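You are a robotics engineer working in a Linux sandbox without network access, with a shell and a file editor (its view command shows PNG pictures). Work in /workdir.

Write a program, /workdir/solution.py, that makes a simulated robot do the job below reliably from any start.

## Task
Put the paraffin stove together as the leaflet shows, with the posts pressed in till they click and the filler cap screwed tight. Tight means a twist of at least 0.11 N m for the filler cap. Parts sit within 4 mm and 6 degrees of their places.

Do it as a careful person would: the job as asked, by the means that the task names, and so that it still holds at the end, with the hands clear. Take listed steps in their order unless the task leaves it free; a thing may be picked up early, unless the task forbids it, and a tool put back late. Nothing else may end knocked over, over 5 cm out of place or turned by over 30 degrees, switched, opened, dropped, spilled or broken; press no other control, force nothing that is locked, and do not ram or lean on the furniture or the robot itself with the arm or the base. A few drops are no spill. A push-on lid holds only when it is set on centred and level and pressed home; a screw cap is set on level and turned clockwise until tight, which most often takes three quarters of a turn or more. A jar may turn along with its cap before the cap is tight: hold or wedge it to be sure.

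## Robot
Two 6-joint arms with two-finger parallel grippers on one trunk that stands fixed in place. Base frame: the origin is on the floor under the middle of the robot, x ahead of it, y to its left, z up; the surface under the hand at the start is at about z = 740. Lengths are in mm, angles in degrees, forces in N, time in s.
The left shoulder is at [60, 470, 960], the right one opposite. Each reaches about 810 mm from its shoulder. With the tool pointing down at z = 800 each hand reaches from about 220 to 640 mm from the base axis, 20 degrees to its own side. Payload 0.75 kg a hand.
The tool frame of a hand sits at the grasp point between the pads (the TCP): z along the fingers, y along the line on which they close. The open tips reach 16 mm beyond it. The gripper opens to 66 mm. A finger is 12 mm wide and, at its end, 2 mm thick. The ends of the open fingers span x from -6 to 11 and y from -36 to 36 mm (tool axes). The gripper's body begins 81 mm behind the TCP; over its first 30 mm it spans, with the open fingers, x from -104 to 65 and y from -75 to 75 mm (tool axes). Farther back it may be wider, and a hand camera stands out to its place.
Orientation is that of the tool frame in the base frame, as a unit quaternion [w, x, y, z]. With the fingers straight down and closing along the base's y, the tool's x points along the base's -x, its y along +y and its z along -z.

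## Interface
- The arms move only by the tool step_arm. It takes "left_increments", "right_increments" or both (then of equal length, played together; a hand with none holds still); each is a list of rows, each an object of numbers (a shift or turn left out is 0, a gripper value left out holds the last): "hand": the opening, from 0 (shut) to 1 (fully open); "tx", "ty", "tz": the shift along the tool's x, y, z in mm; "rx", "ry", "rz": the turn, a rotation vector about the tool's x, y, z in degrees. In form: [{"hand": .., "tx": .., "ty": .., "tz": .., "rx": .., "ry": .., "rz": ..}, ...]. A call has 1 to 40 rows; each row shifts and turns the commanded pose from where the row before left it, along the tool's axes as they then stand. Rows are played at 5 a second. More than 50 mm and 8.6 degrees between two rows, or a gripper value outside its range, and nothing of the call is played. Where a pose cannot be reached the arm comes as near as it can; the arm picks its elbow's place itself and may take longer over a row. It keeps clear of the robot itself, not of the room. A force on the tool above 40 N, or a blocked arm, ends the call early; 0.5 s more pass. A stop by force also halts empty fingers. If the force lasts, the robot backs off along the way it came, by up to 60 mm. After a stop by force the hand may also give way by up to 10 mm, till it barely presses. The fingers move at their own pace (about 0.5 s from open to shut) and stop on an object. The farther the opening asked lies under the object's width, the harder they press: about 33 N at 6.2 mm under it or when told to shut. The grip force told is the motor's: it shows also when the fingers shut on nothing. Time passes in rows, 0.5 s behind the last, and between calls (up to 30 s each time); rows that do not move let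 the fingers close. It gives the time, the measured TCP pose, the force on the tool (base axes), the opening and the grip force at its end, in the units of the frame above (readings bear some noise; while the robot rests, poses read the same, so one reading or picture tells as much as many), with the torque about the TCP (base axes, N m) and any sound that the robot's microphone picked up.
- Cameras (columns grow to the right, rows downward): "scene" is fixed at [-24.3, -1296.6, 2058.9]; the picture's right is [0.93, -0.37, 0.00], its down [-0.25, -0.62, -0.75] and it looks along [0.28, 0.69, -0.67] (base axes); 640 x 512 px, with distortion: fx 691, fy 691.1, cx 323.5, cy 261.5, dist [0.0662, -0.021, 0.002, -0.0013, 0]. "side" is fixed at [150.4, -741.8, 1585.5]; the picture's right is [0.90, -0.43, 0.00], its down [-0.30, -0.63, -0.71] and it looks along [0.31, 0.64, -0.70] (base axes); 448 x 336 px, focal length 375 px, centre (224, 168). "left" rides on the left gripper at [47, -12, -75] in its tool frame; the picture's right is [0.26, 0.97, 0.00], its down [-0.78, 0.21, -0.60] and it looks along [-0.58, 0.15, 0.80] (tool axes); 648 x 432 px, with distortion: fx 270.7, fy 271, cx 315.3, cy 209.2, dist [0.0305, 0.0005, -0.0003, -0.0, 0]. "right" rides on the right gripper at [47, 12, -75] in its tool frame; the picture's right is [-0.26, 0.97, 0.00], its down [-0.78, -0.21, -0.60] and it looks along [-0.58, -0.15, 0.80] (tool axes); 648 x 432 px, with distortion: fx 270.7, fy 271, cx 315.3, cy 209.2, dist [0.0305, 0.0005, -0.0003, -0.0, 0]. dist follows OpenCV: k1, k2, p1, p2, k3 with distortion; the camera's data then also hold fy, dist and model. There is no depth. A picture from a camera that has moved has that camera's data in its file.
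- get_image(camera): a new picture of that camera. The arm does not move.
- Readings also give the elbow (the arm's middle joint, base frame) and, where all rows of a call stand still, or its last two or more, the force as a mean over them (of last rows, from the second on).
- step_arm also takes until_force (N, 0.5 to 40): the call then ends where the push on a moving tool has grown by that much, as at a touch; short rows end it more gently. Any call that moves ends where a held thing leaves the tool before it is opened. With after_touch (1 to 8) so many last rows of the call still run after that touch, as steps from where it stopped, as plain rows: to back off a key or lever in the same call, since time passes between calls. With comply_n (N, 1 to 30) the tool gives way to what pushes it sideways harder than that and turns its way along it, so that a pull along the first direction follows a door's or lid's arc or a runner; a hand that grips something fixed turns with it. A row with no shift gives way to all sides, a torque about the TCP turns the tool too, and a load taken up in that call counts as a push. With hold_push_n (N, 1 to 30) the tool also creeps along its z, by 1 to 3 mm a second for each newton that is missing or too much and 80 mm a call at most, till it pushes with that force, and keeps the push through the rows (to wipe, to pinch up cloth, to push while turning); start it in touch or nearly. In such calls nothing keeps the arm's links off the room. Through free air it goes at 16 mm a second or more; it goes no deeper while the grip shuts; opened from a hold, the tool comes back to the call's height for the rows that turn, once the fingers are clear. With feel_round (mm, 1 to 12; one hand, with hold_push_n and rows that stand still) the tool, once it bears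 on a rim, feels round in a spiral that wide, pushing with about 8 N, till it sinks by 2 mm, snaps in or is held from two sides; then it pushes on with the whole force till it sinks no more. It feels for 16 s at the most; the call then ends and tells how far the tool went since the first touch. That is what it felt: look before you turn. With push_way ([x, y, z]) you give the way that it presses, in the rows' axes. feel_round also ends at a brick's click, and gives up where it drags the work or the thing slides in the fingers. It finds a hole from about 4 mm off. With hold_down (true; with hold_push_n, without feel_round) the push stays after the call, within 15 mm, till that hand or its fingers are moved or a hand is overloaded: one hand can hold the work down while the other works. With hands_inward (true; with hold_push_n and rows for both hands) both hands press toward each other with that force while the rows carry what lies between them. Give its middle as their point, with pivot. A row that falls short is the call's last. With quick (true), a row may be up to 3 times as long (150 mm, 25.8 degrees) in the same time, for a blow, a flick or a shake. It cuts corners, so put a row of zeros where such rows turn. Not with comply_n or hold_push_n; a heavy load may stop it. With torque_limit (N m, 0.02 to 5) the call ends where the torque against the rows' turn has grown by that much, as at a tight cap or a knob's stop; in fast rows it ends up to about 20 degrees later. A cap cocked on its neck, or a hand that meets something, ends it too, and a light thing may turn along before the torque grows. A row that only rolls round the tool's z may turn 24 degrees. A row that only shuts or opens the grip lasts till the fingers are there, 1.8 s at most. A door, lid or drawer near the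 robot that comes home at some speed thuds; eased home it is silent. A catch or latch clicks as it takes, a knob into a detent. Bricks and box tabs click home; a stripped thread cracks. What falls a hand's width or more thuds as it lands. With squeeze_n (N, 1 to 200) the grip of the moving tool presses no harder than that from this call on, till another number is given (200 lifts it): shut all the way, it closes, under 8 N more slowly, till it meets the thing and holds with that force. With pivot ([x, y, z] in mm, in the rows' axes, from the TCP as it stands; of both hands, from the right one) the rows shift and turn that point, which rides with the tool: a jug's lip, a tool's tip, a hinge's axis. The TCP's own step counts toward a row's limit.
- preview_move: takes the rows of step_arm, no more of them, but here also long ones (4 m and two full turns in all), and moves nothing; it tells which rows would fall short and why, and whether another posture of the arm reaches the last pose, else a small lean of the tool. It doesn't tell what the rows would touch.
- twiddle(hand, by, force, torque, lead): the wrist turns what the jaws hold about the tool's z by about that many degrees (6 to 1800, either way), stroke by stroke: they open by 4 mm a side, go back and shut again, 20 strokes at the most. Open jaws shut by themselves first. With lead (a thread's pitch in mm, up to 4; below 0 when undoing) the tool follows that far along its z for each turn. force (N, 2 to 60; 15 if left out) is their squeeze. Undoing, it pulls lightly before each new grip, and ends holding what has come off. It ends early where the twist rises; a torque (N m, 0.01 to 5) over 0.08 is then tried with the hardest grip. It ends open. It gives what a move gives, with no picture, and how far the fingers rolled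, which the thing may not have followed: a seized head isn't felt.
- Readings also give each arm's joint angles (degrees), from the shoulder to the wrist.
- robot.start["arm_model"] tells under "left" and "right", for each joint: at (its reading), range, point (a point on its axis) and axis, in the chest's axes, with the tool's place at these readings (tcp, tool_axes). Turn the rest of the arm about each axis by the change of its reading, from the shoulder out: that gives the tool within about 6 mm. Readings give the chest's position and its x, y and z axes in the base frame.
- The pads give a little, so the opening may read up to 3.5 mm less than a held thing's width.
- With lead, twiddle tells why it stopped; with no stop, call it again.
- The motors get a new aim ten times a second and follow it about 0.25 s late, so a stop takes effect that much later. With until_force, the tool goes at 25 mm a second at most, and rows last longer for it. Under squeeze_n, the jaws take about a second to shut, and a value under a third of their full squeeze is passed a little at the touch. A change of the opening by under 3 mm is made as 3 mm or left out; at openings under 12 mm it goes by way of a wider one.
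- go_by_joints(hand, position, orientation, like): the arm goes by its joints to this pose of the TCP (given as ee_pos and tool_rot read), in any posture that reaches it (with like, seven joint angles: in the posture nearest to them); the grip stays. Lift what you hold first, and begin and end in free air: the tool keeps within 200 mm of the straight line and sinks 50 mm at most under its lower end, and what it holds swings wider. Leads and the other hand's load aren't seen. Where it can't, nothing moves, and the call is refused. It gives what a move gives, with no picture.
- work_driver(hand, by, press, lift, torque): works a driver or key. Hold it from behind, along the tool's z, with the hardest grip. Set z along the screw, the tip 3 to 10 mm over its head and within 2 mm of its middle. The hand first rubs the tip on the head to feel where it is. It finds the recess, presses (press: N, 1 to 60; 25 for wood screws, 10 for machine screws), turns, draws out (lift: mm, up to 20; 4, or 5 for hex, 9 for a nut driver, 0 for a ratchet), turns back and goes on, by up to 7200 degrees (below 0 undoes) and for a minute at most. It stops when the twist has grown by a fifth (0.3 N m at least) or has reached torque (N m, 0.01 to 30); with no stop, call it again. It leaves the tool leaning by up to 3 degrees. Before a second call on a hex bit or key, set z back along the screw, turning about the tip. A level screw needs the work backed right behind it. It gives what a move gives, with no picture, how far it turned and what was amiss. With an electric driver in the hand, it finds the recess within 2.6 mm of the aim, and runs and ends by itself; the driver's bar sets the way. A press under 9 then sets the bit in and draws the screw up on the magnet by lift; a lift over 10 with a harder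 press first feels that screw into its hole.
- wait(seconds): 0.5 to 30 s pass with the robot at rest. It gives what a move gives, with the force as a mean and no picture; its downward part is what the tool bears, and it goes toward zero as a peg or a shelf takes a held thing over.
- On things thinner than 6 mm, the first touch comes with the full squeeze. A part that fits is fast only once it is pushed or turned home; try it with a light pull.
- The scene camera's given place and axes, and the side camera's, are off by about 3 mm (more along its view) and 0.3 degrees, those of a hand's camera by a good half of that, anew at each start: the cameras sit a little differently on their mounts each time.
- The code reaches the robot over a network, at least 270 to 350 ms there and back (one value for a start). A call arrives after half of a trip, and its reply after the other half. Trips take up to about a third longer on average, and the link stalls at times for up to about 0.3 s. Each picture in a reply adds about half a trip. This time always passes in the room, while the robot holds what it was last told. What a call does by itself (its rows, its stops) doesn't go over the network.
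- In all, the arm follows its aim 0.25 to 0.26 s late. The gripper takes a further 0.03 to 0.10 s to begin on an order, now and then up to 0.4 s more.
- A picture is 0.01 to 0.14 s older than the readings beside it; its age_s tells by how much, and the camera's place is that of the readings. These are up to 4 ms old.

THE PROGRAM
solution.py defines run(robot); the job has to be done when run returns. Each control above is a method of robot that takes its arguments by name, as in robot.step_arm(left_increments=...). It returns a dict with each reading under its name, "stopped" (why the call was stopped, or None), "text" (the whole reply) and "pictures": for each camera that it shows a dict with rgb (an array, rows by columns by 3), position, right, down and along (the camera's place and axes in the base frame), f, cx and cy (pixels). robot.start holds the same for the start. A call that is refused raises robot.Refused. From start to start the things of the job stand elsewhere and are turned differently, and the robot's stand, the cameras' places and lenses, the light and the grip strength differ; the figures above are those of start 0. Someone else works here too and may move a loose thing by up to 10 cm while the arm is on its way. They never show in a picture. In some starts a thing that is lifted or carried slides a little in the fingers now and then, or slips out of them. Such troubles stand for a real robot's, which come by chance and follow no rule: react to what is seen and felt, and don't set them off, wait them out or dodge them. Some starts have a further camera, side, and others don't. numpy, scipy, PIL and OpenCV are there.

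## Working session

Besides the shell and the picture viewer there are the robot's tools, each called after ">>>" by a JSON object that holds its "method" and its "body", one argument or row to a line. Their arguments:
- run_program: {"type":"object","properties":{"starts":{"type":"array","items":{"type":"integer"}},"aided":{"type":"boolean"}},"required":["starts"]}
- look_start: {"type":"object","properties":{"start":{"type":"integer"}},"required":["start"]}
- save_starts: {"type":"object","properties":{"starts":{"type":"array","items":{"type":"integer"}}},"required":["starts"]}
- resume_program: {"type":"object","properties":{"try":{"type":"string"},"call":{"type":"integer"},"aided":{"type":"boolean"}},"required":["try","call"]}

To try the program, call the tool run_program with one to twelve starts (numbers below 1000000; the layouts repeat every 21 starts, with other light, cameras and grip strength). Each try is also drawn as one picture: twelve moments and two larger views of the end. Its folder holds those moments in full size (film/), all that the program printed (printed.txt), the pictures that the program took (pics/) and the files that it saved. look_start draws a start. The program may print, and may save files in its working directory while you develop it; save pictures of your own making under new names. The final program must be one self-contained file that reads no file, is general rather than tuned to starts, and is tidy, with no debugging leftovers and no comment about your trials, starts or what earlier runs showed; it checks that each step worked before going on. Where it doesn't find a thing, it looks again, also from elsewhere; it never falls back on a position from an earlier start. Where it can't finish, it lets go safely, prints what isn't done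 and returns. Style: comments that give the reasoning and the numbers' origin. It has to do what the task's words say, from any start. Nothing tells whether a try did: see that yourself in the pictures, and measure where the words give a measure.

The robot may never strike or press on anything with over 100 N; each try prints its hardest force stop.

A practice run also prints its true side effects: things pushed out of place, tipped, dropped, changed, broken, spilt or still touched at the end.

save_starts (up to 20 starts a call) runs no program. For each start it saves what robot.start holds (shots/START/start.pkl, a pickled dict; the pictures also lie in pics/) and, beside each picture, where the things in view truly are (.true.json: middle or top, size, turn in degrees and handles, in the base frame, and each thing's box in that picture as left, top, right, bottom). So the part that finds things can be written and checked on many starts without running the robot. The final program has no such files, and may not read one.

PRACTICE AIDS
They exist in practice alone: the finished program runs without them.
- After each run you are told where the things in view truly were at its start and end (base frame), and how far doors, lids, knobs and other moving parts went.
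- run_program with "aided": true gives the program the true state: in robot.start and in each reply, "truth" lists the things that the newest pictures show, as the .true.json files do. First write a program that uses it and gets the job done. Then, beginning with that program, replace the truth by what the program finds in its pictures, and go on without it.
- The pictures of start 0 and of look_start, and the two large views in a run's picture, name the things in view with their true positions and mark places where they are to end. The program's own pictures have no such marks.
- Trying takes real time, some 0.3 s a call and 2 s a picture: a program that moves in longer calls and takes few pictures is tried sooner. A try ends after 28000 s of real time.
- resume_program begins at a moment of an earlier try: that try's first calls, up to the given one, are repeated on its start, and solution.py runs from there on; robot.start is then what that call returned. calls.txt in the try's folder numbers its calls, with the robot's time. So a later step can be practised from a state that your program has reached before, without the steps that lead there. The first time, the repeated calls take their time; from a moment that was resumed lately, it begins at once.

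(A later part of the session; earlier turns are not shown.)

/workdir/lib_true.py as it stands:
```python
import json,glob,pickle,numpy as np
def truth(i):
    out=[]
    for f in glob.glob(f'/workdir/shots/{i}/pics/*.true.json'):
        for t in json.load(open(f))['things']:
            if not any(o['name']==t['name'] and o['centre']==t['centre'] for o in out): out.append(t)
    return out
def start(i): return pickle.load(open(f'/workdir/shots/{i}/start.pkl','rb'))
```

View /workdir/v/a.png

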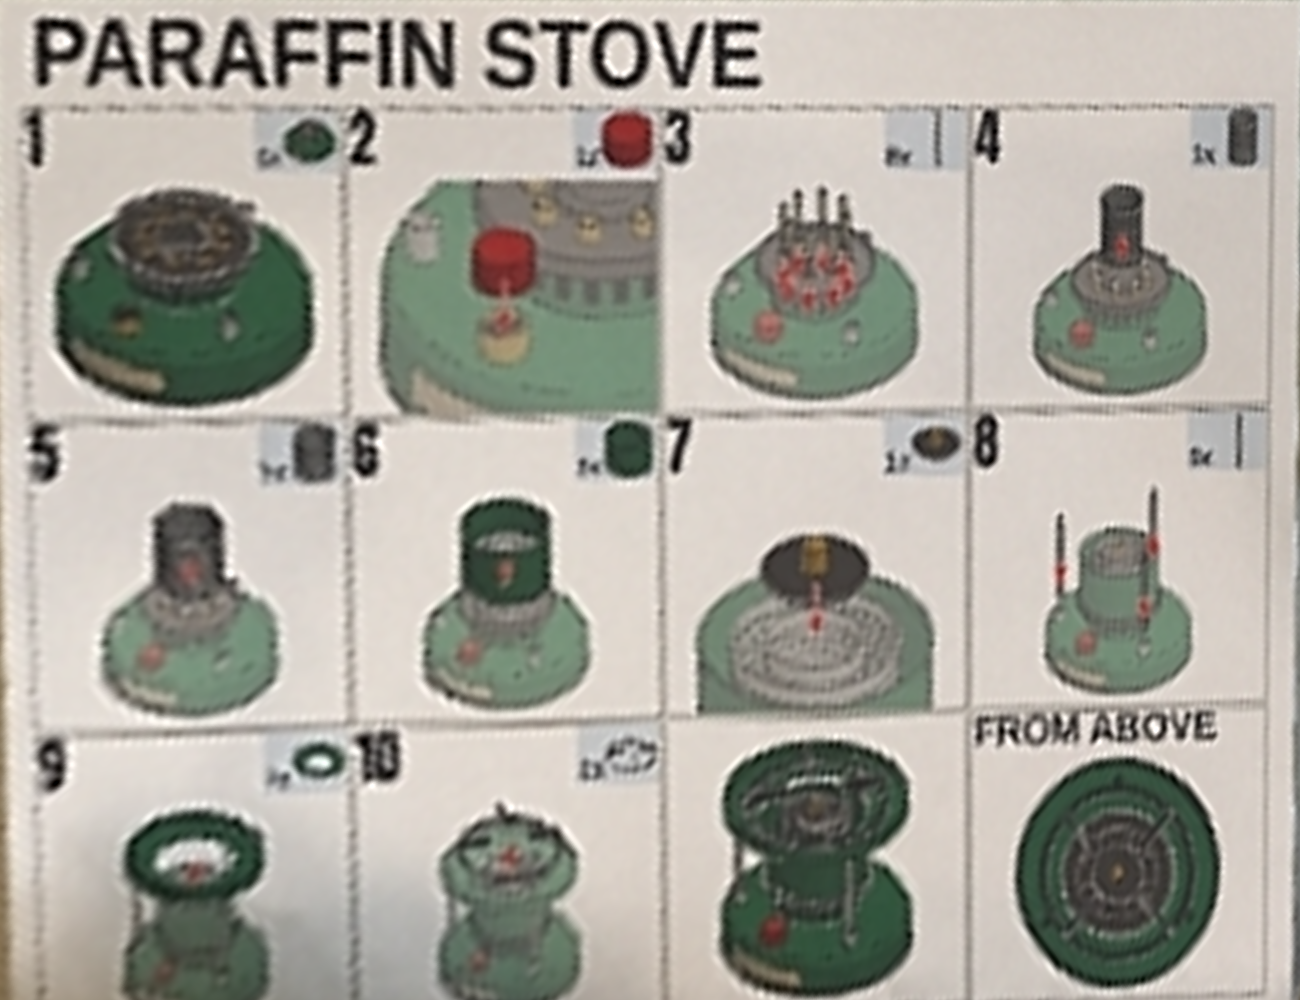

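>>> {"method": "look_start", "body": {
  "start": 2
}}

```text
t: 0.0
left_ee_pos: [311.7, 280.2, 1083.8]
left_tool_rot: [-0.003, 0.002, 1.0, 0.003]
left_ft_force: [0.6, -0.3, -0.1]
left_wrist_torque: [0.02, -0.05, -0.04]
left_opening: 66.0
left_grasp_force: 0.0
left_joint angles: [37.1, -7.9, 0.0, 94.4, 0.0, 94.0, 36.8]
left_elbow: [74.0, 458.9, 1265.0]
right_ee_pos: [350.5, -45.5, 975.7]
right_tool_rot: [-0.003, -0.001, 1.0, -0.006]
right_ft_force: [-0.2, 0.6, 0.2]
right_wrist_torque: [-0.02, -0.02, -0.01]
right_opening: 66.0
right_grasp_force: 0.1
right_joint angles: [55.6, 34.0, 0.0, 56.0, 0.0, 90.8, 55.5]
right_elbow: [183.3, -290.8, 1175.1]
chest position: [0.0, -0.1, 960.2]
chest axes: [[1.0, 0.0, 0.0], [0.0, 1.0, 0.0], [0.0, 0.0, 1.0]]
pictures: runs/003_start2/pics/000_scene.png, runs/003_start2/pics/000_right.png, runs/003_start2/pics/000_left.png, runs/003_start2/pics/000_side.png
```

View /workdir/runs/003_start2/pics/000_scene.png

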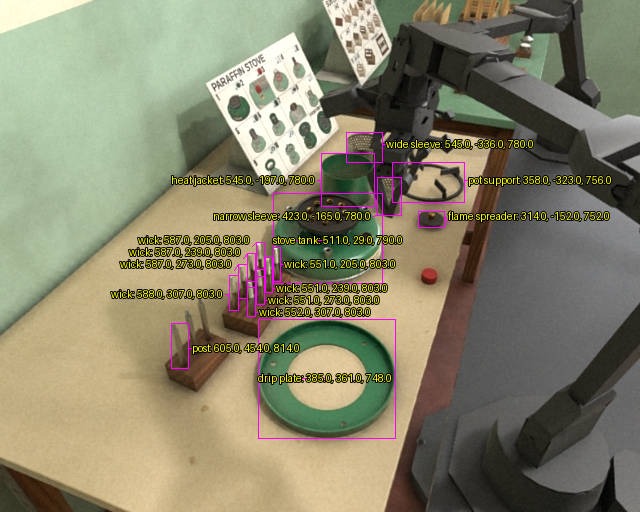

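```bash
cd /workdir; cat > solution.py <<'E'
import numpy as np, pickle, time
from scipy.spatial.transform import Rotation as Rot
def R_of(q): return Rot.from_quat([q[1],q[2],q[3],q[0]]).as_matrix()
DOWN=np.diag([-1.,1,-1])
def ori(yaw=0,pitch=0):
    return Rot.from_euler('z',yaw,degrees=True).as_matrix()@Rot.from_euler('y',-pitch,degrees=True).as_matrix()@DOWN
LOG=[]
def run(robot):
    s=robot.start
    print([k for k in s], dir(robot))
    print(s.get('truth'))
    cmd={h:[np.array(s[h+'_ee_pos']),R_of(s[h+'_tool_rot'])] for h in('left','right')}
    def move(h,p,R,hand=None,**kw):
        p0,R0=cmd[h]; p=np.array(p,float)
        rv=Rot.from_matrix(R0.T@R).as_rotvec(degrees=True)
        n=int(max(1,np.ceil(np.linalg.norm(p-p0)/35),np.ceil(np.linalg.norm(rv)/8)))
        rows=[];Rc=R0
        for i in range(n):
            d=Rc.T@(p-p0)/n
            rows.append(dict(tx=d[0],ty=d[1],tz=d[2],rx=rv[0]/n,ry=rv[1]/n,rz=rv[2]/n))
            if hand is not None: rows[-1]['hand']=hand
            Rc=Rc@Rot.from_rotvec(rv/n,degrees=True).as_matrix()
        t=time.time()
        r=robot.step_arm(**{h+'_increments':rows},**kw)
        cmd[h]=[p,R]
        print('move',h,p,'dt',time.time()-t,list(r['pictures']));print(r['text'])
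        return r
    def pic(c):
        t=time.time()
        r=robot.get_image(camera=c); print('pic',c,time.time()-t,r['text'],[k for k in r])
        LOG.append(r); return r
    pic('right');pic('left')
    move('right',[500,-180,1020],ori(0,0));pic('right')
    move('right',[620,-180,1020],ori(0,10));pic('right')
    move('right',[450,-100,1020],ori(0,0));
    move('right',[480,20,900],ori(45,-20));pic('right');pic('scene')
    move('right',[470,20,900],ori(45,0),hand=0);pic('right');pic('scene')
    move('right',[400,-200,950],ori(0,-30),hand=1);pic('right')
    move('left',[560,270,920],ori(0,0));pic('left')
    move('left',[560,430,920],ori(0,0));pic('left')
    move('left',[400,330,920],ori(0,-30));pic('left')
    pickle.dump(LOG,open('log.pkl','wb'))
E
```

```text
(no output)
```

>>> {"method": "run_program", "body": {
  "starts": [0],
  "aided": true
}}

```text
start 0: the program ran to its end; ended at 24 s after 21 calls; force stops 0; side effects: none; picture: runs/004_start0/film.png
truly, at the start (base frame, mm): stove tank middle [494.0, 38.0, 790.0], turned -94.0 degrees; wick middle [569.0, 321.0, 803.0], turned -96.0 degrees; wick middle [565.0, 287.0, 803.0], turned -96.0 degrees; wick middle [562.0, 253.0, 803.0], turned -96.0 degrees; wick middle [559.0, 219.0, 803.0], turned -96.0 degrees; wick middle [604.0, 317.0, 803.0], turned -96.0 degrees; wick middle [601.0, 283.0, 803.0], turned -96.0 degrees; wick middle [598.0, 249.0, 803.0], turned -96.0 degrees; wick middle [594.0, 216.0, 803.0], turned -96.0 degrees; narrow sleeve middle [385.0, -161.0, 780.0], turned -94.0 degrees; wide sleeve middle [548.0, -320.0, 780.0], turned -76.0 degrees; heat jacket middle [544.0, -176.0, 780.0], turned -90.0 degrees; flame spreader middle [292.0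, -81.0, 752.0], turned -85.0 degrees; drip plate middle [366.0, 308.0, 748.0], turned -89.0 degrees; pot support middle [359.0, -334.0, 756.0], turned -92.0 degrees; post middle [622.0, 465.0, 814.0], turned -95.0 degrees
truly, at the end (base frame, mm): stove tank middle [494.0, 38.0, 790.0], turned -94.0 degrees; wick middle [569.0, 321.0, 803.0], turned -96.0 degrees; wick middle [565.0, 287.0, 803.0], turned -96.0 degrees; wick middle [562.0, 253.0, 803.0], turned -96.0 degrees; wick middle [559.0, 219.0, 803.0], turned -96.0 degrees; wick middle [604.0, 317.0, 803.0], turned -96.0 degrees; wick middle [601.0, 283.0, 803.0], turned -96.0 degrees; wick middle [598.0, 249.0, 803.0], turned -96.0 degrees; wick middle [594.0, 216.0, 803.0], turned -96.0 degrees; narrow sleeve middle [385.0, -161.0, 780.0], turned -94.0 degrees; wide sleeve middle [548.0, -320.0, 780.0], turned -76.0 degrees; heat jacket middle [544.0, -176.0, 780.0], turned -90.0 degrees; flame spreader middle [292.0, -81.0, 752.0], turned -85.0 degrees; drip plate middle [366.0, 308.0, 748.0], turned -89.0 degrees; pot support middle [359.0, -334.0, 756.0], turned -92.0 degrees; post middle [622.0, 465.0, 814.0], turned -95.0 degrees
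_torque: [-0.06, -0.11, -0.03]
left_opening: 65.9
left_grasp_force: 0.1
left_joint angles: [21.6, 40.1, 0.0, 55.3, 0.0, 84.7, 21.4]
left_elbow: [282.0, 382.0, 1151.0]
right_ee_pos: [200.4, -215.7, 1018.6]
right_tool_rot: [-0.215, 0.214, 0.949, 0.086]
right_ft_force: [3.1, 1.9, 1.0]
right_wrist_torque: [0.03, -0.06, -0.07]
right_opening: 65.8
right_grasp_force: 0.0
right_joint angles: [43.5, -10.6, 0.0, 113.9, 26.4, 83.4, 64.1]
right_elbow: [63.2, -467.9, 1266.0]
left joints allow a turn about the tool's z of: [190.0, -150.0]
chest position: [-0.0, 0.1, 960.2]
chest axes: [[1.0, 0.0, 0.0], [0.0, 1.0, 0.0], [0.0, 0.0, 1.0]]
pic left 1.0146617889404297 taken ['stopped', 'text', 'taken', 'truth', 'pictures']
move left [560. 430. 920.] dt 1.4252030849456787 []
t: 20.3
left_ee_pos: [559.4, 428.7, 904.5]
left_tool_rot: [-0.017, 0.0, 1.0, 0.0]
left_ft_force: [5.6, -0.1, -1.4]
left_wrist_torque: [0.01, 0.07, -0.01]
left_opening: 65.9
left_grasp_force: 0.0
left_joint angles: [4.6, 33.9, 0.0, 70.0, 0.2, 78.1, 4.6]
left_elbow: [275.9, 451.9, 1176.0]
right_ee_pos: [200.2, -216.0, 1018.5]
right_tool_rot: [-0.216, 0.214, 0.949, 0.086]
right_ft_force: [2.0, 2.2, -0.6]
right_wrist_torque: [0.04, -0.09, -0.01]
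right_opening: 65.8
right_grasp_force: 0.0
right_joint angles: [43.4, -10.6, 0.0, 114.0, 26.4, 83.5, 64.1]
right_elbow: [61.8, -468.0, 1265.9]
left joints allow a turn about the tool's z of: [180.0, -170.0]
chest position: [-0.0, 0.1, 960.2]
chest axes: [[1.0, 0.0, 0.0], [0.0, 1.0, 0.0], [0.0, 0.0, 1.0]]
pic left 0.9349691867828369 taken ['stopped', 'text', 'taken', 'truth', 'pictures']
move left [400. 330. 920.] dt 1.3977816104888916 []
t: 23.0
left_ee_pos: [403.2, 331.2, 910.6]
left_tool_rot: [-0.263, -0.002, 0.965, 0.002]
left_ft_force: [4.1, -1.7, -1.5]
left_wrist_torque: [0.02, -0.12, -0.01]
left_opening: 65.9
left_grasp_force: 0.0
left_joint angles: [17.4, 27.2, 0.0, 85.8, 8.6, 96.4, 16.3]
left_elbow: [240.9, 413.1, 1199.9]
right_ee_pos: [199.7, -216.1, 1018.3]
right_tool_rot: [-0.216, 0.214, 0.949, 0.086]
right_ft_force: [0.7, 1.8, -0.4]
right_wrist_torque: [0.05, -0.05, -0.03]
right_opening: 65.8
right_grasp_force: 0.1
right_joint angles: [43.4, -10.7, 0.0, 114.0, 26.4, 83.5, 64.1]
right_elbow: [61.8, -468.0, 1265.9]
left joints allow a turn about the tool's z of: [190.0, -150.0]
chest position: [-0.0, 0.1, 960.2]
chest axes: [[1.0, 0.0, 0.0], [0.0, 1.0, 0.0], [0.0, 0.0, 1.0]]
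pic left 0.9036614894866943 taken ['stopped', 'text', 'taken', 'truth', 'pictures']
```

```bash
cd /workdir; ls runs/004_start0 runs/004_start0/pics; cat runs/004_start0/calls.txt | cut -c1-200; grep -v -E "^(left|chest|right_el|right_op|right_gr)" runs/004_start0/printed.txt | cut -c1-400 | head -80
```

```text
runs/004_start0:
calls.txt
film
film.png
log.pkl
pics
printed.txt
solution.py

runs/004_start0/pics:
000_left.json
000_left.png
000_right.json
000_right.png
000_scene.json
000_scene.png
000_side.json
000_side.png
001_right.json
001_right.png
002_left.json
002_left.png
004_right.json
004_right.png
007_right.json
007_right.png
010_right.json
010_right.png
011_scene.json
011_scene.png
013_right.json
013_right.png
014_scene.json
014_scene.png
016_right.json
016_right.png
018_left.json
018_left.png
021_left.json
021_left.png
023_left.json
023_left.png
1 0.2 s get_image
2 0.8 s get_image
3 3.3 s step_arm
4 3.6 s get_image
5 5.1 s step_arm
6 5.4 s get_image
7 7.7 s step_arm
8 9.2 s step_arm
9 9.6 s get_image
10 10.2 s get_image
11 11.9 s step_arm
12 12.3 s get_image
13 12.9 s get_image
14 15.3 s step_arm
15 15.6 s get_image
16 17.9 s step_arm
17 18.2 s get_image
18 20.3 s step_arm
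19 20.7 s get_image
20 23.0 s step_arm
21 23.4 s get_image
['stopped', 'text', 't', 'left_ee_pos', 'left_tool_rot', 'left_ft_force', 'left_wrist_torque', 'left_opening', 'left_grasp_force', 'left_joint angles', 'left_elbow', 'right_ee_pos', 'right_tool_rot', 'right_ft_force', 'right_wrist_torque', 'right_opening', 'right_grasp_force', 'right_joint angles', 'right_elbow', 'chest position', 'chest axes', 'truth', 'pictures', 'arm_model'] ['Refused', '__clas
[{'name': 'stove tank', 'centre': [494.0, 38.0, 790.0], 'size': [240.0, 240.0, 101.0], 'yaw': -94.0, 'tilt': 0, 'foot_top_z': [740.0, 841.0]}, {'name': 'wick', 'centre': [569.0, 321.0, 803.0], 'size': [8.0, 8.0, 114.0], 'yaw': -96.0, 'tilt': 0, 'foot_top_z': [746.0, 860.0]}, {'name': 'wick', 'centre': [565.0, 287.0, 803.0], 'size': [8.0, 8.0, 114.0], 'yaw': -96.0, 'tilt': 0, 'foot_top_z': [746.0, 
pic right 1.7606596946716309 taken ['stopped', 'text', 'taken', 'truth', 'pictures']
pic left 0.9827620983123779 taken ['stopped', 'text', 'taken', 'truth', 'pictures']
move right [ 500. -180. 1020.] dt 1.5181965827941895 []
t: 3.3
right_ee_pos: [499.5, -180.4, 1015.7]
right_tool_rot: [-0.004, 0.003, 1.0, 0.002]
right_ft_force: [-3.0, -1.0, -3.0]
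right_wrist_torque: [0.06, -0.07, 0.0]
right_joint angles: [33.2, 38.4, 0.0, 40.5, 0.4, 101.5, 33.5]
right joints allow a turn about the tool's z of: [140.0, -200.0]
pic right 0.8297502994537354 taken ['stopped', 'text', 'taken', 'truth', 'pictures']
move right [ 620. -180. 1020.] dt 0.8584613800048828 []
t: 5.1
right_ee_pos: [534.7, -180.0, 1026.9]
right_tool_rot: [0.029, 0.0, 1.0, 0.011]
right_ft_force: [-1.2, -0.4, 0.2]
right_wrist_torque: [0.06, -0.1, 0.01]
right_joint angles: [31.6, 51.3, 0.0, 13.9, -0.6, 111.2, 31.4]
right hand out of reach, approached as far as the arm can: row 2 (row 2: the arm is stretched; short by 25.0 mm and 2.0 degrees)
right joints allow a turn about the tool's z of: [140.0, -200.0]
pic right 0.9688644409179688 taken ['stopped', 'text', 'taken', 'truth', 'pictures']
move right [ 450. -100. 1020.] dt 1.2898783683776855 []
t: 7.7
right_ee_pos: [369.9, -99.9, 1031.1]
right_tool_rot: [-0.066, 0.001, 0.998, -0.004]
right_ft_force: [3.5, 3.9, 1.2]
right_wrist_torque: [0.04, -0.12, -0.01]
right_joint angles: [47.9, 30.7, 0.0, 51.3, 5.5, 103.5, 48.9]
right joints allow a turn about the tool's z of: [120.0, -220.0]
move right [480.  20. 900.] dt 0.8709027767181396 []
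t: 9.2
right_ee_pos: [373.2, -54.9, 996.8]
right_tool_rot: [-0.122, -0.156, 0.98, -0.013]
right_ft_force: [-0.8, -0.5, 0.2]
right_wrist_torque: [-0.09, 0.0, 0.0]
right_joint angles: [49.9, 53.4, 0.0, 17.3, 9.4, 120.7, 35.8]
right hand out of reach, approached as far as the arm can: row 3 (row 3: joint 5 at its end (1 is at the shoulder); short by 4.0 mm and 1.0 degrees)
right joints allow a turn about the tool's z of: [140.0, -210.0]
pic right 0.7405910491943359 taken ['stopped', 'text', 'taken', 'truth', 'pictures']
pic scene 0.9147658348083496 taken ['stopped', 'text', 'taken', 'truth', 'pictures']
move right [470.  20. 900.] dt 1.0512051582336426 []
t: 11.9
right_ee_pos: [362.2, -50.8, 974.5]
right_tool_rot: [0.03, -0.16, 0.987, -0.003]
right_ft_force: [1.8, 1.5, 0.1]
right_wrist_torque: [-0.09, 0.09, -0.04]
right_joint angles: [55.3, 32.1, 0.0, 59.5, -2.7, 86.4, 36.8]
right joints allow a turn about the tool's z of: [130.0, -210.0]
pic right 0.7695868015289307 taken ['stopped', 'text', 'taken', 'truth', 'pictures']
pic scene 0.9554347991943359 taken ['stopped', 'text', 'taken', 'truth', 'pictures']
move right [ 400. -200.  950.] dt 1.394625186920166 []
t: 15.3
right_ee_pos: [202.0, -214.4, 1018.9]
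right_tool_rot: [-0.212, 0.21, 0.95, 0.087]
right_ft_force: [1.4, 2.3, 0.1]
right_wrist_torque: [0.04, -0.1, -0.04]
right_joint angles: [43.5, -10.3, 0.0, 113.4, 26.2, 83.4, 63.9]
right joints allow a turn about the tool's z of: [110.0, -240.0]
pic right 0.8150303363800049 taken ['stopped', 'text', 'taken', 'truth', 'pictures']
move left [560. 270. 920.] dt 1.5628433227539062 []
t: 17.9
right_ee_pos: [200.4, -215.7, 1018.6]
right_tool_rot: [-0.215, 0.214, 0.949, 0.086]
right_ft_force: [3.1, 1.9, 1.0]
right_wrist_torque: [0.03, -0.06, -0.07]
right_joint angles: [43.5, -10.6, 0.0, 113.9, 26.4, 83.4, 64.1]
pic left 1.0146617889404297 taken ['stopped', 'text', 'taken', 'truth', 'pictures']
move left [560. 430. 920.] dt 1.4252030849456787 []
t: 20.3
right_ee_pos: [200.2, -216.0, 1018.5]
right_tool_rot: [-0.216, 0.214, 0.949, 0.086]
right_ft_force: [2.0, 2.2, -0.6]
right_wrist_torque: [0.04, -0.09, -0.01]
right_joint angles: [43.4, -10.6, 0.0, 114.0, 26.4, 83.5, 64.1]
pic left 0.9349691867828369 taken ['stopped', 'text', 'taken', 'truth', 'pictures']
move left [400. 330. 920.] dt 1.3977816104888916 []
t: 23.0
right_ee_pos: [199.7, -216.1, 1018.3]
```

View /workdir/runs/004_start0/film.png

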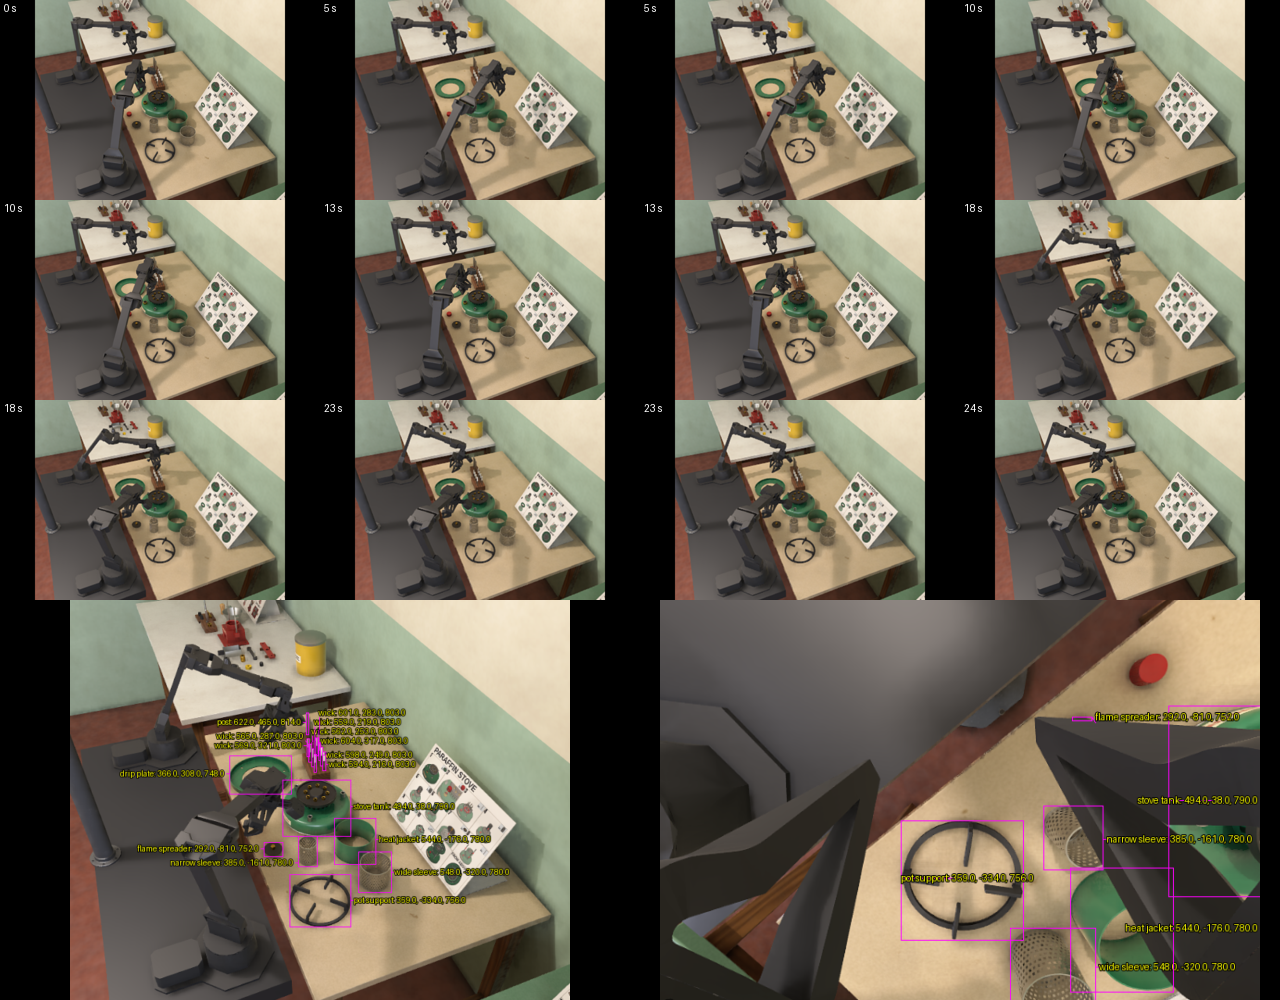

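```bash
cd /workdir; cat > mont.py <<'E'
import sys,cv2,numpy as np
def mont(ims,cols=2,scale=1.0,out='/workdir/v/a.png',labels=None):
    ims=[cv2.imread(i) if isinstance(i,str) else i for i in ims]
    ims=[cv2.resize(i,None,fx=scale,fy=scale,interpolation=cv2.INTER_CUBIC if scale>1 else cv2.INTER_AREA) for i in ims]
    h=max(i.shape[0] for i in ims);w=max(i.shape[1] for i in ims)
    rows=(len(ims)+cols-1)//cols
    M=np.zeros((rows*h,cols*w,3),np.uint8)
    for k,i in enumerate(ims):
        y,x=k//cols*h,k%cols*w
        M[y:y+i.shape[0],x:x+i.shape[1]]=i if i.ndim==3 else i[...,None]
        if labels: cv2.putText(M,str(labels[k]),(x+4,y+16),0,0.5,(0,255,255),1)
    cv2.imwrite(out,M)
if __name__=='__main__':
    f=sys.argv[3:]
    mont(f,int(sys.argv[1]),float(sys.argv[2]),labels=[x.split('/')[-1] for x in f])
E
P=runs/004_start0/pics; python3 mont.py 2 1 $P/007_right.png $P/013_right.png $P/018_left.png $P/021_left.png $P/023_left.png $P/004_right.png; grep -E "left_(ee|tool)" runs/004_start0/printed.txt | tail -8;  head -1 runs/004_start0/printed.txt | cut -c400-
```

```text
left_ee_pos: [411.6, 337.3, 1049.4]
left_tool_rot: [-0.004, 0.001, 1.0, 0.003]
left_ee_pos: [559.6, 272.2, 923.5]
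left_tool_rot: [0.0, 0.002, 1.0, 0.001]
left_ee_pos: [559.4, 428.7, 904.5]
left_tool_rot: [-0.017, 0.0, 1.0, 0.0]
left_ee_pos: [403.2, 331.2, 910.6]
left_tool_rot: [-0.263, -0.002, 0.965, 0.002]
ss__', '__delattr__', '__dict__', '__dir__', '__doc__', '__eq__', '__firstlineno__', '__format__', '__ge__', '__getattr__', '__getattribute__', '__getstate__', '__gt__', '__hash__', '__init__', '__init_subclass__', '__le__', '__lt__', '__module__', '__ne__', '__new__', '__reduce__', '__reduce_ex__', '__repr__', '__setattr__', '__sizeof__', '__static_attributes__', '__str__', '__subclasshook__', '__weakref__', '_answer', '_n', 'start']
```

View /workdir/v/a.png

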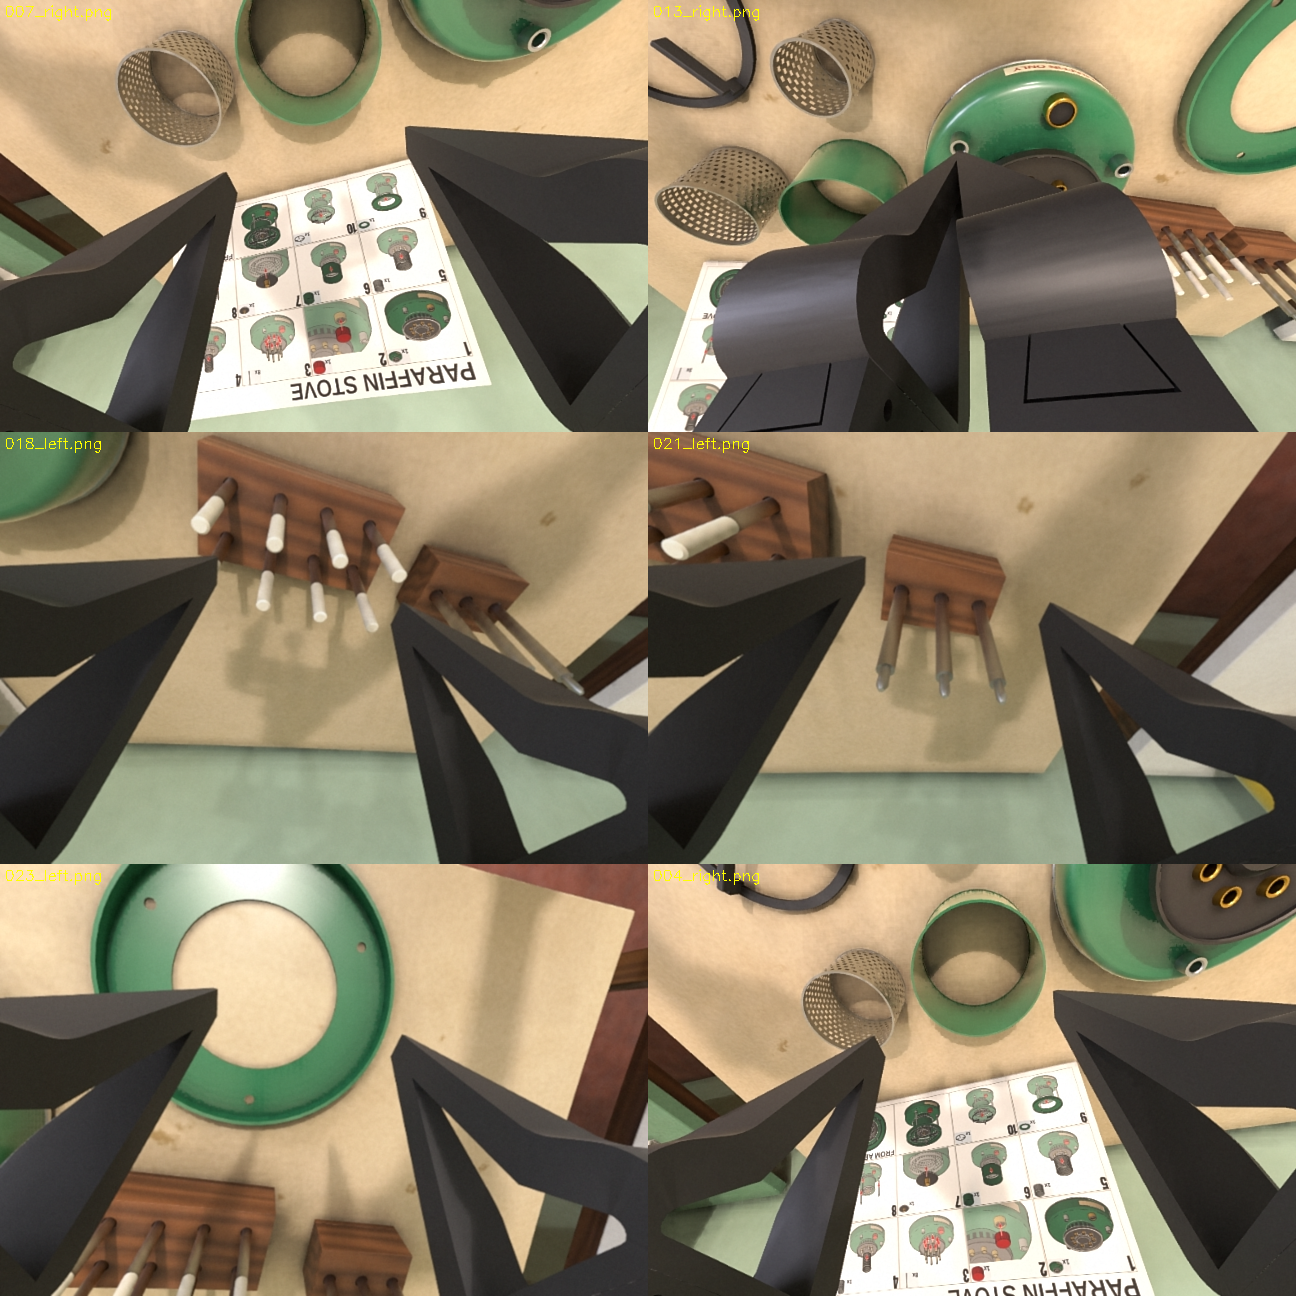

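```bash
cd /workdir; cat > kin.py <<'E'
import numpy as np
from scipy.spatial.transform import Rotation as Rot
def R_of(q): return Rot.from_quat([q[1],q[2],q[3],q[0]]).as_matrix()
def rx(a): c,s=np.cos(np.radians(a)),np.sin(np.radians(a)); return np.array([[1,0,0],[0,c,-s],[0,s,c]])
def ry(a): c,s=np.cos(np.radians(a)),np.sin(np.radians(a)); return np.array([[c,0,s],[0,1,0],[-s,0,c]])
def rz(a): c,s=np.cos(np.radians(a)),np.sin(np.radians(a)); return np.array([[c,-s,0],[s,c,0],[0,0,1]])
def rv(v): return Rot.from_rotvec(v,degrees=True).as_matrix()
def lg(R): return Rot.from_matrix(R).as_rotvec(degrees=True)
DOWN=np.diag([-1.,1,-1])
def ori(head=0,lean=0,roll=0): return rz(head)@ry(-lean)@DOWN@rz(roll)
SH={'left':np.array([60,470,960.]),'right':np.array([60,-470,960.])}
SG={'left':-1,'right':1}
L1,L2,L3,OFF=305.85,300.,199.7,11.23
# q: azimuth, shoulder, elbow, forearm roll, wrist pitch, wrist roll (right-arm signs)
def q_of(h,j):
    s=SG[h]; return np.array([s*j[0],j[1],j[3],s*j[4],j[5],s*j[6]])
def fk(h,q,frames=False):
    R1=rz(q[0]); R2=R1@ry(q[1]); E=SH[h]+R2@ry(OFF)@[0,0,L1]
    R3=R2@ry(q[2]); W=E+R3@[0,0,L2]
    R4=R3@rz(q[3]); R5=R4@ry(q[4]); R6=R5@rz(q[5])
    p=W+R6[:,2]*L3
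    if frames: return p,R6,[SH[h],SH[h],E,W,W,W],[R1[:,2],R2[:,1],R3[:,1],R4[:,2],R5[:,1],R6[:,2]]
    return p,R6
def ik(h,p,R):
    W=np.asarray(p)-R[:,2]*L3-SH[h]; d=np.linalg.norm(W)
    if d>L1+L2-0.01: return None
    a=np.degrees(np.arctan2(W[1],W[0])); b=np.degrees(np.arctan2(np.hypot(W[0],W[1]),W[2]))
    u=b-np.degrees(np.arccos((L1**2+d*d-L2**2)/(2*L1*d))); f=b+np.degrees(np.arccos((L2**2+d*d-L1**2)/(2*L2*d)))
    M=(rz(a)@ry(f)).T@R
    e=Rot.from_matrix(M).as_euler('ZYZ',degrees=True)
    return np.array([a,u-OFF,f-u+OFF,*e])
def ok(h,p,R,margin=8):
    q=ik(h,p,R)
    return q is not None and np.linalg.norm(np.asarray(p)-R[:,2]*L3-SH[h])<L1+L2-margin and q[1]<68 and q[4]<122 and abs(q[5])<170 and abs(q[3])<120
def azim(h,p): d=np.asarray(p)[:2]-SH[h][:2]; return np.degrees(np.arctan2(d[1],d[0]))
E
python3 -c "
from kin import *
from lib_true import *
import re
np.set_printoptions(precision=2,suppress=True)
for i in [0,7,9]:
  s=start(i)
  for h in SH:
    q=q_of(h,s[h+'_joint angles']); p,R=fk(h,q)
    print(p-s[h+'_ee_pos'],lg(R.T@R_of(s[h+'_tool_rot'])),ik(h,p,R)-q)
print(fk('right',q_of('right',[43.5,-10.3,0,113.4,26.2,83.4,63.9])),R_of([-0.212,0.21,0.95,0.087]))
print(fk('left',q_of('left',[17.4, 27.2, 0.0, 85.8, 8.6, 96.4, 16.3])),R_of([-0.263, -0.002, 0.965, 0.002]))
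for z in (800,850,900,950,1000):
  print(z,[(t,max([r for r in range(300,800) if ok('left',SH['left']*[1,1,0]+[r,0,z],ori(0,t))]+[0])) for t in (0,10,20,30,40,50,60)])
"
```

```text
[0.2  0.14 0.4 ] [-0.07  0.03  0.01] [ 0.  0. -0.  0.  0. -0.]
[ 0.28 -0.17 -0.08] [ 0.04 -0.03 -0.01] [ 0.  0. -0.  0.  0.  0.]
[-0.27  0.52  0.23] [ 0.07 -0.03 -0.02] [ 0.  0. -0.  0.  0.  0.]
[-0.02 -0.04  0.76] [0.07 0.02 0.09] [ 0.  0. -0. -0.  0. -0.]
[-0.11 -0.29 -0.31] [ 0.01 -0.19 -0.09] [ 0. -0.  0.  0. -0.  0.]
[-0.65  0.26  0.32] [ 0.09 -0.03  0.1 ] [-0.  0.  0.  0.  0.  0.]
(array([ 202.21, -214.3 , 1019.25]), array([[-0.82,  0.44, -0.37],
       [ 0.36,  0.9 ,  0.26],
       [ 0.44,  0.08, -0.89]])) [[-0.82  0.44 -0.37]
 [ 0.36  0.9   0.25]
 [ 0.44  0.08 -0.89]]
(array([403.33, 331.31, 910.45]), array([[-0.86, -0.  , -0.51],
       [-0.  ,  1.  ,  0.  ],
       [ 0.51,  0.01, -0.86]])) [[-0.86 -0.   -0.51]
 [-0.    1.    0.  ]
 [ 0.51  0.   -0.86]]
800 [(0, 596), (10, 631), (20, 665), (30, 697), (40, 721), (50, 740), (60, 749)]
850 [(0, 591), (10, 626), (20, 661), (30, 694), (40, 724), (50, 750), (60, 765)]
900 [(0, 581), (10, 616), (20, 652), (30, 686), (40, 718), (50, 746), (60, 769)]
950 [(0, 566), (10, 602), (20, 639), (30, 675), (40, 708), (50, 738), (60, 764)]
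1000 [(0, 547), (10, 583), (20, 621), (30, 658), (40, 694), (50, 726), (60, 754)]
```

```bash
cd /workdir; cat > dev.py <<'E'
import numpy as np, pickle, time
from kin import *
np.set_printoptions(precision=2,suppress=True,linewidth=200)
CAM={'left':np.array([47,-12,-75.]),'right':np.array([47,12,-75.])}
class Dev:
    def __init__(s,robot):
        s.r=robot; s.last=dict(robot.start); s.log=[]
        s.cmd={h:[s.p(h),s.R(h)] for h in SH}
        s.log.append(dict(kind='start',r=robot.start))
    def p(s,h): return np.array(s.last[h+'_ee_pos'])
    def R(s,h): return R_of(s.last[h+'_tool_rot'])
    def take(s,r,kind,**kw):
        s.last.update(r); s.log.append(dict(kind=kind,r=r,cmd={h:list(v) for h,v in s.cmd.items()},**kw)); return r
    def rows(s,h,p,R,speed=35,hand=None,still=0,turn=7):
        p0,R0=s.cmd[h]; p=np.array(p,float); v=lg(R0.T@R)
        n=int(max(1,np.ceil(np.linalg.norm(p-p0)/speed),np.ceil(np.linalg.norm(v)/turn)))
        rows=[];Rc=R0
        for i in range(n):
            d=Rc.T@(p-p0)/n
            rows.append(dict(tx=d[0],ty=d[1],tz=d[2],rx=v[0]/n,ry=v[1]/n,rz=v[2]/n))
            if hand is not None: rows[-1]['hand']=hand
            Rc=Rc@rv(v/n)
        return rows+[dict(tx=0.)]*still
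    def send(s,h,p,R,speed=35,hand=None,still=0,**kw):
        rows=s.rows(h,p,R,speed,hand,still)
        r=s.r.step_arm(**{h+'_increments':rows},**kw)
        s.cmd[h]=[np.array(p,float),R]; s.take(r,'move',h=h)
        extra=[l for l in r['text'].split('\n') if not any(l.startswith(k) for k in ('t:','left_','right_','chest','left joints','right joints'))]
        if r['stopped'] or extra: print('  !!',r['stopped'],extra)
        return r
    def goto(s,h,p,R,it=1,**kw):
        p=np.array(p,float)
        for k in range(it):
            dp=s.cmd[h][0]-s.p(h); dR=s.cmd[h][1]@s.R(h).T
            s.send(h,p+dp,dR@R,**kw)
        return s.p(h)-p,lg(s.R(h)@R.T)
    def pic(s,c,tag=''):
        r=s.r.get_image(camera=c)
        s.log.append(dict(kind='pic',cam=c,r=r,tag=tag,state={k:v for k,v in s.last.items() if k not in('pictures','truth','text','arm_model')})); return r['pictures'][c]
    def save(s): pickle.dump(s.log,open('log.pkl','wb'))
def view(h,target,head,lean,dist,roll=0,off=16,side=0):
    R=ori(head,lean,roll)
    ray=np.array([-np.sin(np.radians(off)),-CAM[h][1]/100+side,np.cos(np.radians(off))]); ray/=np.linalg.norm(ray)
    return np.asarray(target)-R@(ray*dist+CAM[h]),R
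E
cat > solution.py <<'E'
import sys; sys.path.insert(0,'/workdir')
from dev import *
def run(robot):
    d=Dev(robot); T={t['name']:np.array(t['centre']) for t in robot.start['truth']}
    try: go(d,T)
    finally: d.save()
def go(d,T):
    tank=T['stove tank']*[1,1,0]+[0,0,830]
    def look(h,target,dh,lean,dist,roll=0,tag='',off=16):
        p,R=view(h,target,azim(h,target)+dh,lean,dist,roll,off)
        if not ok(h,p,R): print('skip',h,tag,dh,lean,dist,p); return
        e=d.send(h,p,R); print(h,tag,p,d.p(h)-p,lg(d.R(h)@R.T),d.last[h+'_ft_force']); d.pic(h,tag)
    d.send('right',[350,-350,1000],ori(20,0))
    for dh,lean,dist,roll in [(0,0,220,0),(0,10,200,0),(0,20,200,0),(0,30,220,0),(0,10,160,0),(0,20,150,0),(20,15,200,0),(-20,15,200,0),(0,15,200,25),(0,15,200,-25),(0,0,290,0),(0,40,260,0),(0,10,200,0)]:
        look('left',tank,dh,lean,dist,roll,'tank')
    look('left',tank+[-85,0,-20],0,0,170,0,'neck')
    d.send('left',[400,250,1000],ori(-20,0))
    look('left',[300,60,750],0,-10,200,0,'cap')
    look('left',[300,60,750],0,25,190,0,'cap')
    d.send('left',[400,250,1000],ori(-20,0))
    look('left',T['drip plate'],0,-15,250,0,'plate')
    look('left',T['drip plate'],0,20,230,0,'plate')
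    d.send('left',[400,350,1000],ori(-20,0))
    look('left',[582,268,830],0,30,190,0,'wicks')
    look('left',[582,268,830],0,0,220,0,'wicks')
    look('left',T['post']+[0,-30,20],0,30,190,0,'posts')
    look('left',T['post']+[0,-30,20],0,0,230,0,'posts')
    d.send('left',[350,350,1000],ori(-20,0))
    d.send('right',[400,-150,1000],ori(40,10))
    for dh,lean,dist,roll in [(0,10,220,0),(0,20,200,0),(0,30,220,0),(0,20,150,0),(20,20,200,0),(-20,20,200,0),(0,20,200,25),(0,20,200,-25),(0,5,290,0),(0,40,260,0),(0,20,200,0)]:
        look('right',tank,dh,lean,dist,roll,'tank')
    d.send('right',[400,-150,1000],ori(40,10))
    for n,dist in (('heat jacket',230),('wide sleeve',210),('narrow sleeve',200),('flame spreader',190),('pot support',220)):
        look('right',T[n],0,0,dist+20,0,n)
        look('right',T[n],0,20,dist+10,0,n)
    d.send('right',[500,-300,950],ori(20,20))
    for y in (-330,-230,-130):
      for z in (830,910):
        look('right',[740+(z-830)*0.7,y,z],-10,25,200,0,'leaflet',off=25)
E
python3 - <<'E'
import cv2,numpy as np,sys
sys.path.insert(0,'/workdir')
from lib_true import *
# leaflet corners by triangulating scene and side pictures of start 0
s=start(0)
def ray(p,u,v):
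    K=np.array([[p['f'],0,p['cx']],[0,p.get('fy',p['f']),p['cy']],[0,0,1]])
    x=cv2.undistortPoints(np.array([[[u,v]]],float),K,np.array(p.get('dist',np.zeros(5)),float))[0,0]
    d=p['right']*x[0]+p['down']*x[1]+p['along'];return d/np.linalg.norm(d)
def tri(ps):
    A=sum(np.eye(3)-np.outer(d,d) for o,d in ps);b=sum((np.eye(3)-np.outer(d,d))@o for o,d in ps);return np.linalg.solve(A,b)
P=s['pictures']
for u,v in [(409,270),(495,381)]:
    d=ray(P['scene'],u,v);o=P['scene']['position'];print(o+d*(740-o[2])/d[2])
print(tri([(P['scene']['position'],ray(P['scene'],469,184)),(P['side']['position'],ray(P['side'],358,82))]))
E
```

```text
[732.91316179 -45.72773944 740.        ]
[ 744.47511794 -472.70444351  740.        ]
[ 830.6544828  -120.81223338 1060.55685867]
```

```bash
cd /workdir; python3 - <<'E'
s=open('solution.py').read()
i=s.index("    for y in (-330")
s=s[:i]+"""    for y,z in ((-430,800),(-330,800),(-230,800),(-120,800),(-150,880),(-280,880),(-420,880),(-280,960)):
        look('right',[735+(z-740)*0.3,y,z],0,35,170,0,'leaflet',off=25)
"""
open('solution.py','w').write(s)
E
```

```text
(no output)
```

>>> {"method": "run_program", "body": {
  "starts": [0],
  "aided": true
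}}

```text
start 0: the program ran to its end; ended at 120 s after 96 calls; force stops 0; side effects: none; picture: runs/005_start0/film.png
truly, at the start (base frame, mm): stove tank middle [494.0, 38.0, 790.0], turned -94.0 degrees; wick middle [569.0, 321.0, 803.0], turned -96.0 degrees; wick middle [565.0, 287.0, 803.0], turned -96.0 degrees; wick middle [562.0, 253.0, 803.0], turned -96.0 degrees; wick middle [559.0, 219.0, 803.0], turned -96.0 degrees; wick middle [604.0, 317.0, 803.0], turned -96.0 degrees; wick middle [601.0, 283.0, 803.0], turned -96.0 degrees; wick middle [598.0, 249.0, 803.0], turned -96.0 degrees; wick middle [594.0, 216.0, 803.0], turned -96.0 degrees; narrow sleeve middle [385.0, -161.0, 780.0], turned -94.0 degrees; wide sleeve middle [548.0, -320.0, 780.0], turned -76.0 degrees; heat jacket middle [544.0, -176.0, 780.0], turned -90.0 degrees; flame spreader middle [292.0, -81.0, 752.0], turned -85.0 degrees; drip plate middle [366.0, 308.0, 748.0], turned -89.0 degrees; pot support middle [359.0, -334.0, 756.0], turned -92.0 degrees; post middle [622.0, 465.0, 814.0], turned -95.0 degrees
truly, at the end (base frame, mm): stove tank middle [494.0, 38.0, 790.0], turned -94.0 degrees; wick middle [569.0, 321.0, 803.0], turned -96.0 degrees; wick middle [565.0, 287.0, 803.0], turned -96.0 degrees; wick middle [562.0, 253.0, 803.0], turned -96.0 degrees; wick middle [559.0, 219.0, 803.0], turned -96.0 degrees; wick middle [604.0, 317.0, 803.0], turned -96.0 degrees; wick middle [601.0, 283.0, 803.0], turned -96.0 degrees; wick middle [598.0, 249.0, 803.0], turned -96.0 degrees; wick middle [594.0, 216.0, 803.0], turned -96.0 degrees; narrow sleeve middle [385.0, -161.0, 780.0], turned -94.0 degrees; wide sleeve middle [548.0,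 -320.0, 780.0], turned -76.0 degrees; heat jacket middle [544.0, -176.0, 780.0], turned -90.0 degrees; flame spreader middle [292.0, -81.0, 752.0], turned -85.0 degrees; drip plate middle [366.0, 308.0, 748.0], turned -89.0 degrees; pot support middle [359.0, -334.0, 756.0], turned -92.0 degrees; post middle [622.0, 465.0, 814.0], turned -95.0 degrees
0.5  -0.04 -0.32] [-3.1, -4.6, -1.3]
right tank [431.93 -12.78 940.28] [  0.97  -0.62 -12.38] [-1.15  1.3  -0.05] [2.6, 3.6, -0.6]
right tank [478.02  28.34 896.09] [-0.62 -0.74  5.91] [ 0.5  -0.19  0.03] [-4.5, -5.5, -0.6]
right tank [466.49  -1.79 936.25] [  0.61   0.29 -16.45] [-0.67  0.69 -0.49] [4.5, 5.1, 1.3]
right tank [447.35  25.21 936.25] [ 0.15 -1.31  6.05] [ 0.7  -0.2   0.28] [-3.7, -6.0, -0.9]
right tank [456.39  15.52 938.21] [ -1.29  -0.62 -16.71] [-1.22  1.05  0.2 ] [4.7, 5.6, 0.1]
right tank [455.26   4.13 934.79] [ -0.96  -0.43 -16.19] [-0.98  1.4  -0.24] [4.5, 4.8, 1.0]
skip right tank 0 5 290 [ 444.49   14.76 1028.19]
right tank [395.26 -48.36 947.11] [ 1.34 -1.54 -9.81] [-0.91  1.    0.06] [1.9, 2.9, -0.9]
right tank [454.54  10.02 936.25] [-1.24 -0.12  4.65] [ 0.65 -0.51  0.05] [-4.1, -4.6, -0.5]
right heat jacket [ 516.46 -171.92  943.6 ] [-1.46  0.52  4.2 ] [ 0.82 -0.37  0.05] [-4.8, -4.2, -0.9]
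right heat jacket [ 475.35 -198.29  918.38] [ 0.75 -0.01 -8.98] [-0.33  1.63  0.08] [2.9, 3.0, 0.0]
right wide sleeve [ 528.23 -309.96  924.52] [-2.43  1.36  1.38] [ 1.33 -0.38  0.16] [-3.6, -0.3, -1.3]
right wide sleeve [ 487.84 -323.63  902.31] [ 0.16 -0.37 -8.51] [ 0.61  1.7  -0.11] [2.2, 1.8, -0.4]
right narrow sleeve [ 365.64 -159.8   914.97] [-0.14 -2.2   4.23] [ 0.64 -0.36 -0.23] [-3.2, -2.8, -0.1]
right narrow sleeve [ 337.81 -187.9   894.28] [ 0.79 -0.5  -4.18] [-0.47  1.11 -0.18] [0.9, 2.3, -2.1]
right flame spreader [275.45 -83.32 877.43] [ 0.95 -2.78  5.67] [ 0.91 -0.67 -0.37] [-0.9, -2.4, 0.4]
right flame spreader [ 257.82 -115.22  858.25] [ 1.38 -0.58 -4.05] [-0.86  0.48 -0.29] [2.9, 1.5, -2.0]
right pot support [ 335.12 -326.63  910.06] [-4.22  0.93 -5.96] [0.55 0.71 0.03] [-0.2, 0.6, -2.0]
right pot support [ 293.99 -346.65  886.35] [ 0.61  0.65 -0.65] [ 0.76  0.6  -0.14] [2.4, 1.8, -1.2]
right leaflet [ 687.97 -425.48  849.92] [-4.57  3.98 -2.22] [1.3  0.71 0.12] [-3.5, 0.8, 0.0]
right leaflet [ 687.99 -334.71  849.92] [-1.49  0.61  0.38] [ 0.87  0.11 -0.07] [-4.3, -0.6, 0.9]
right leaflet [ 689.2  -243.36  849.92] [-1.3  -0.84  1.98] [ 0.82  0.22 -0.36] [-3.9, -1.7, 0.5]
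skip right leaflet 0 35 170 [ 691.56 -141.78  849.92]
skip right leaflet 0 35 170 [ 714.59 -168.81  929.92]
right leaflet [ 712.39 -288.58  929.92] [ -4.29   1.18 -29.62] [ 0.31  2.59 -0.05] [0.5, 0.4, -1.5]
right leaflet [ 711.93 -416.26  929.92] [ -3.33   2.26 -24.62] [0.78 2.36 0.13] [7.9, 1.0, -0.3]
skip right leaflet 0 35 170 [ 736.32 -288.06 1009.92]
```

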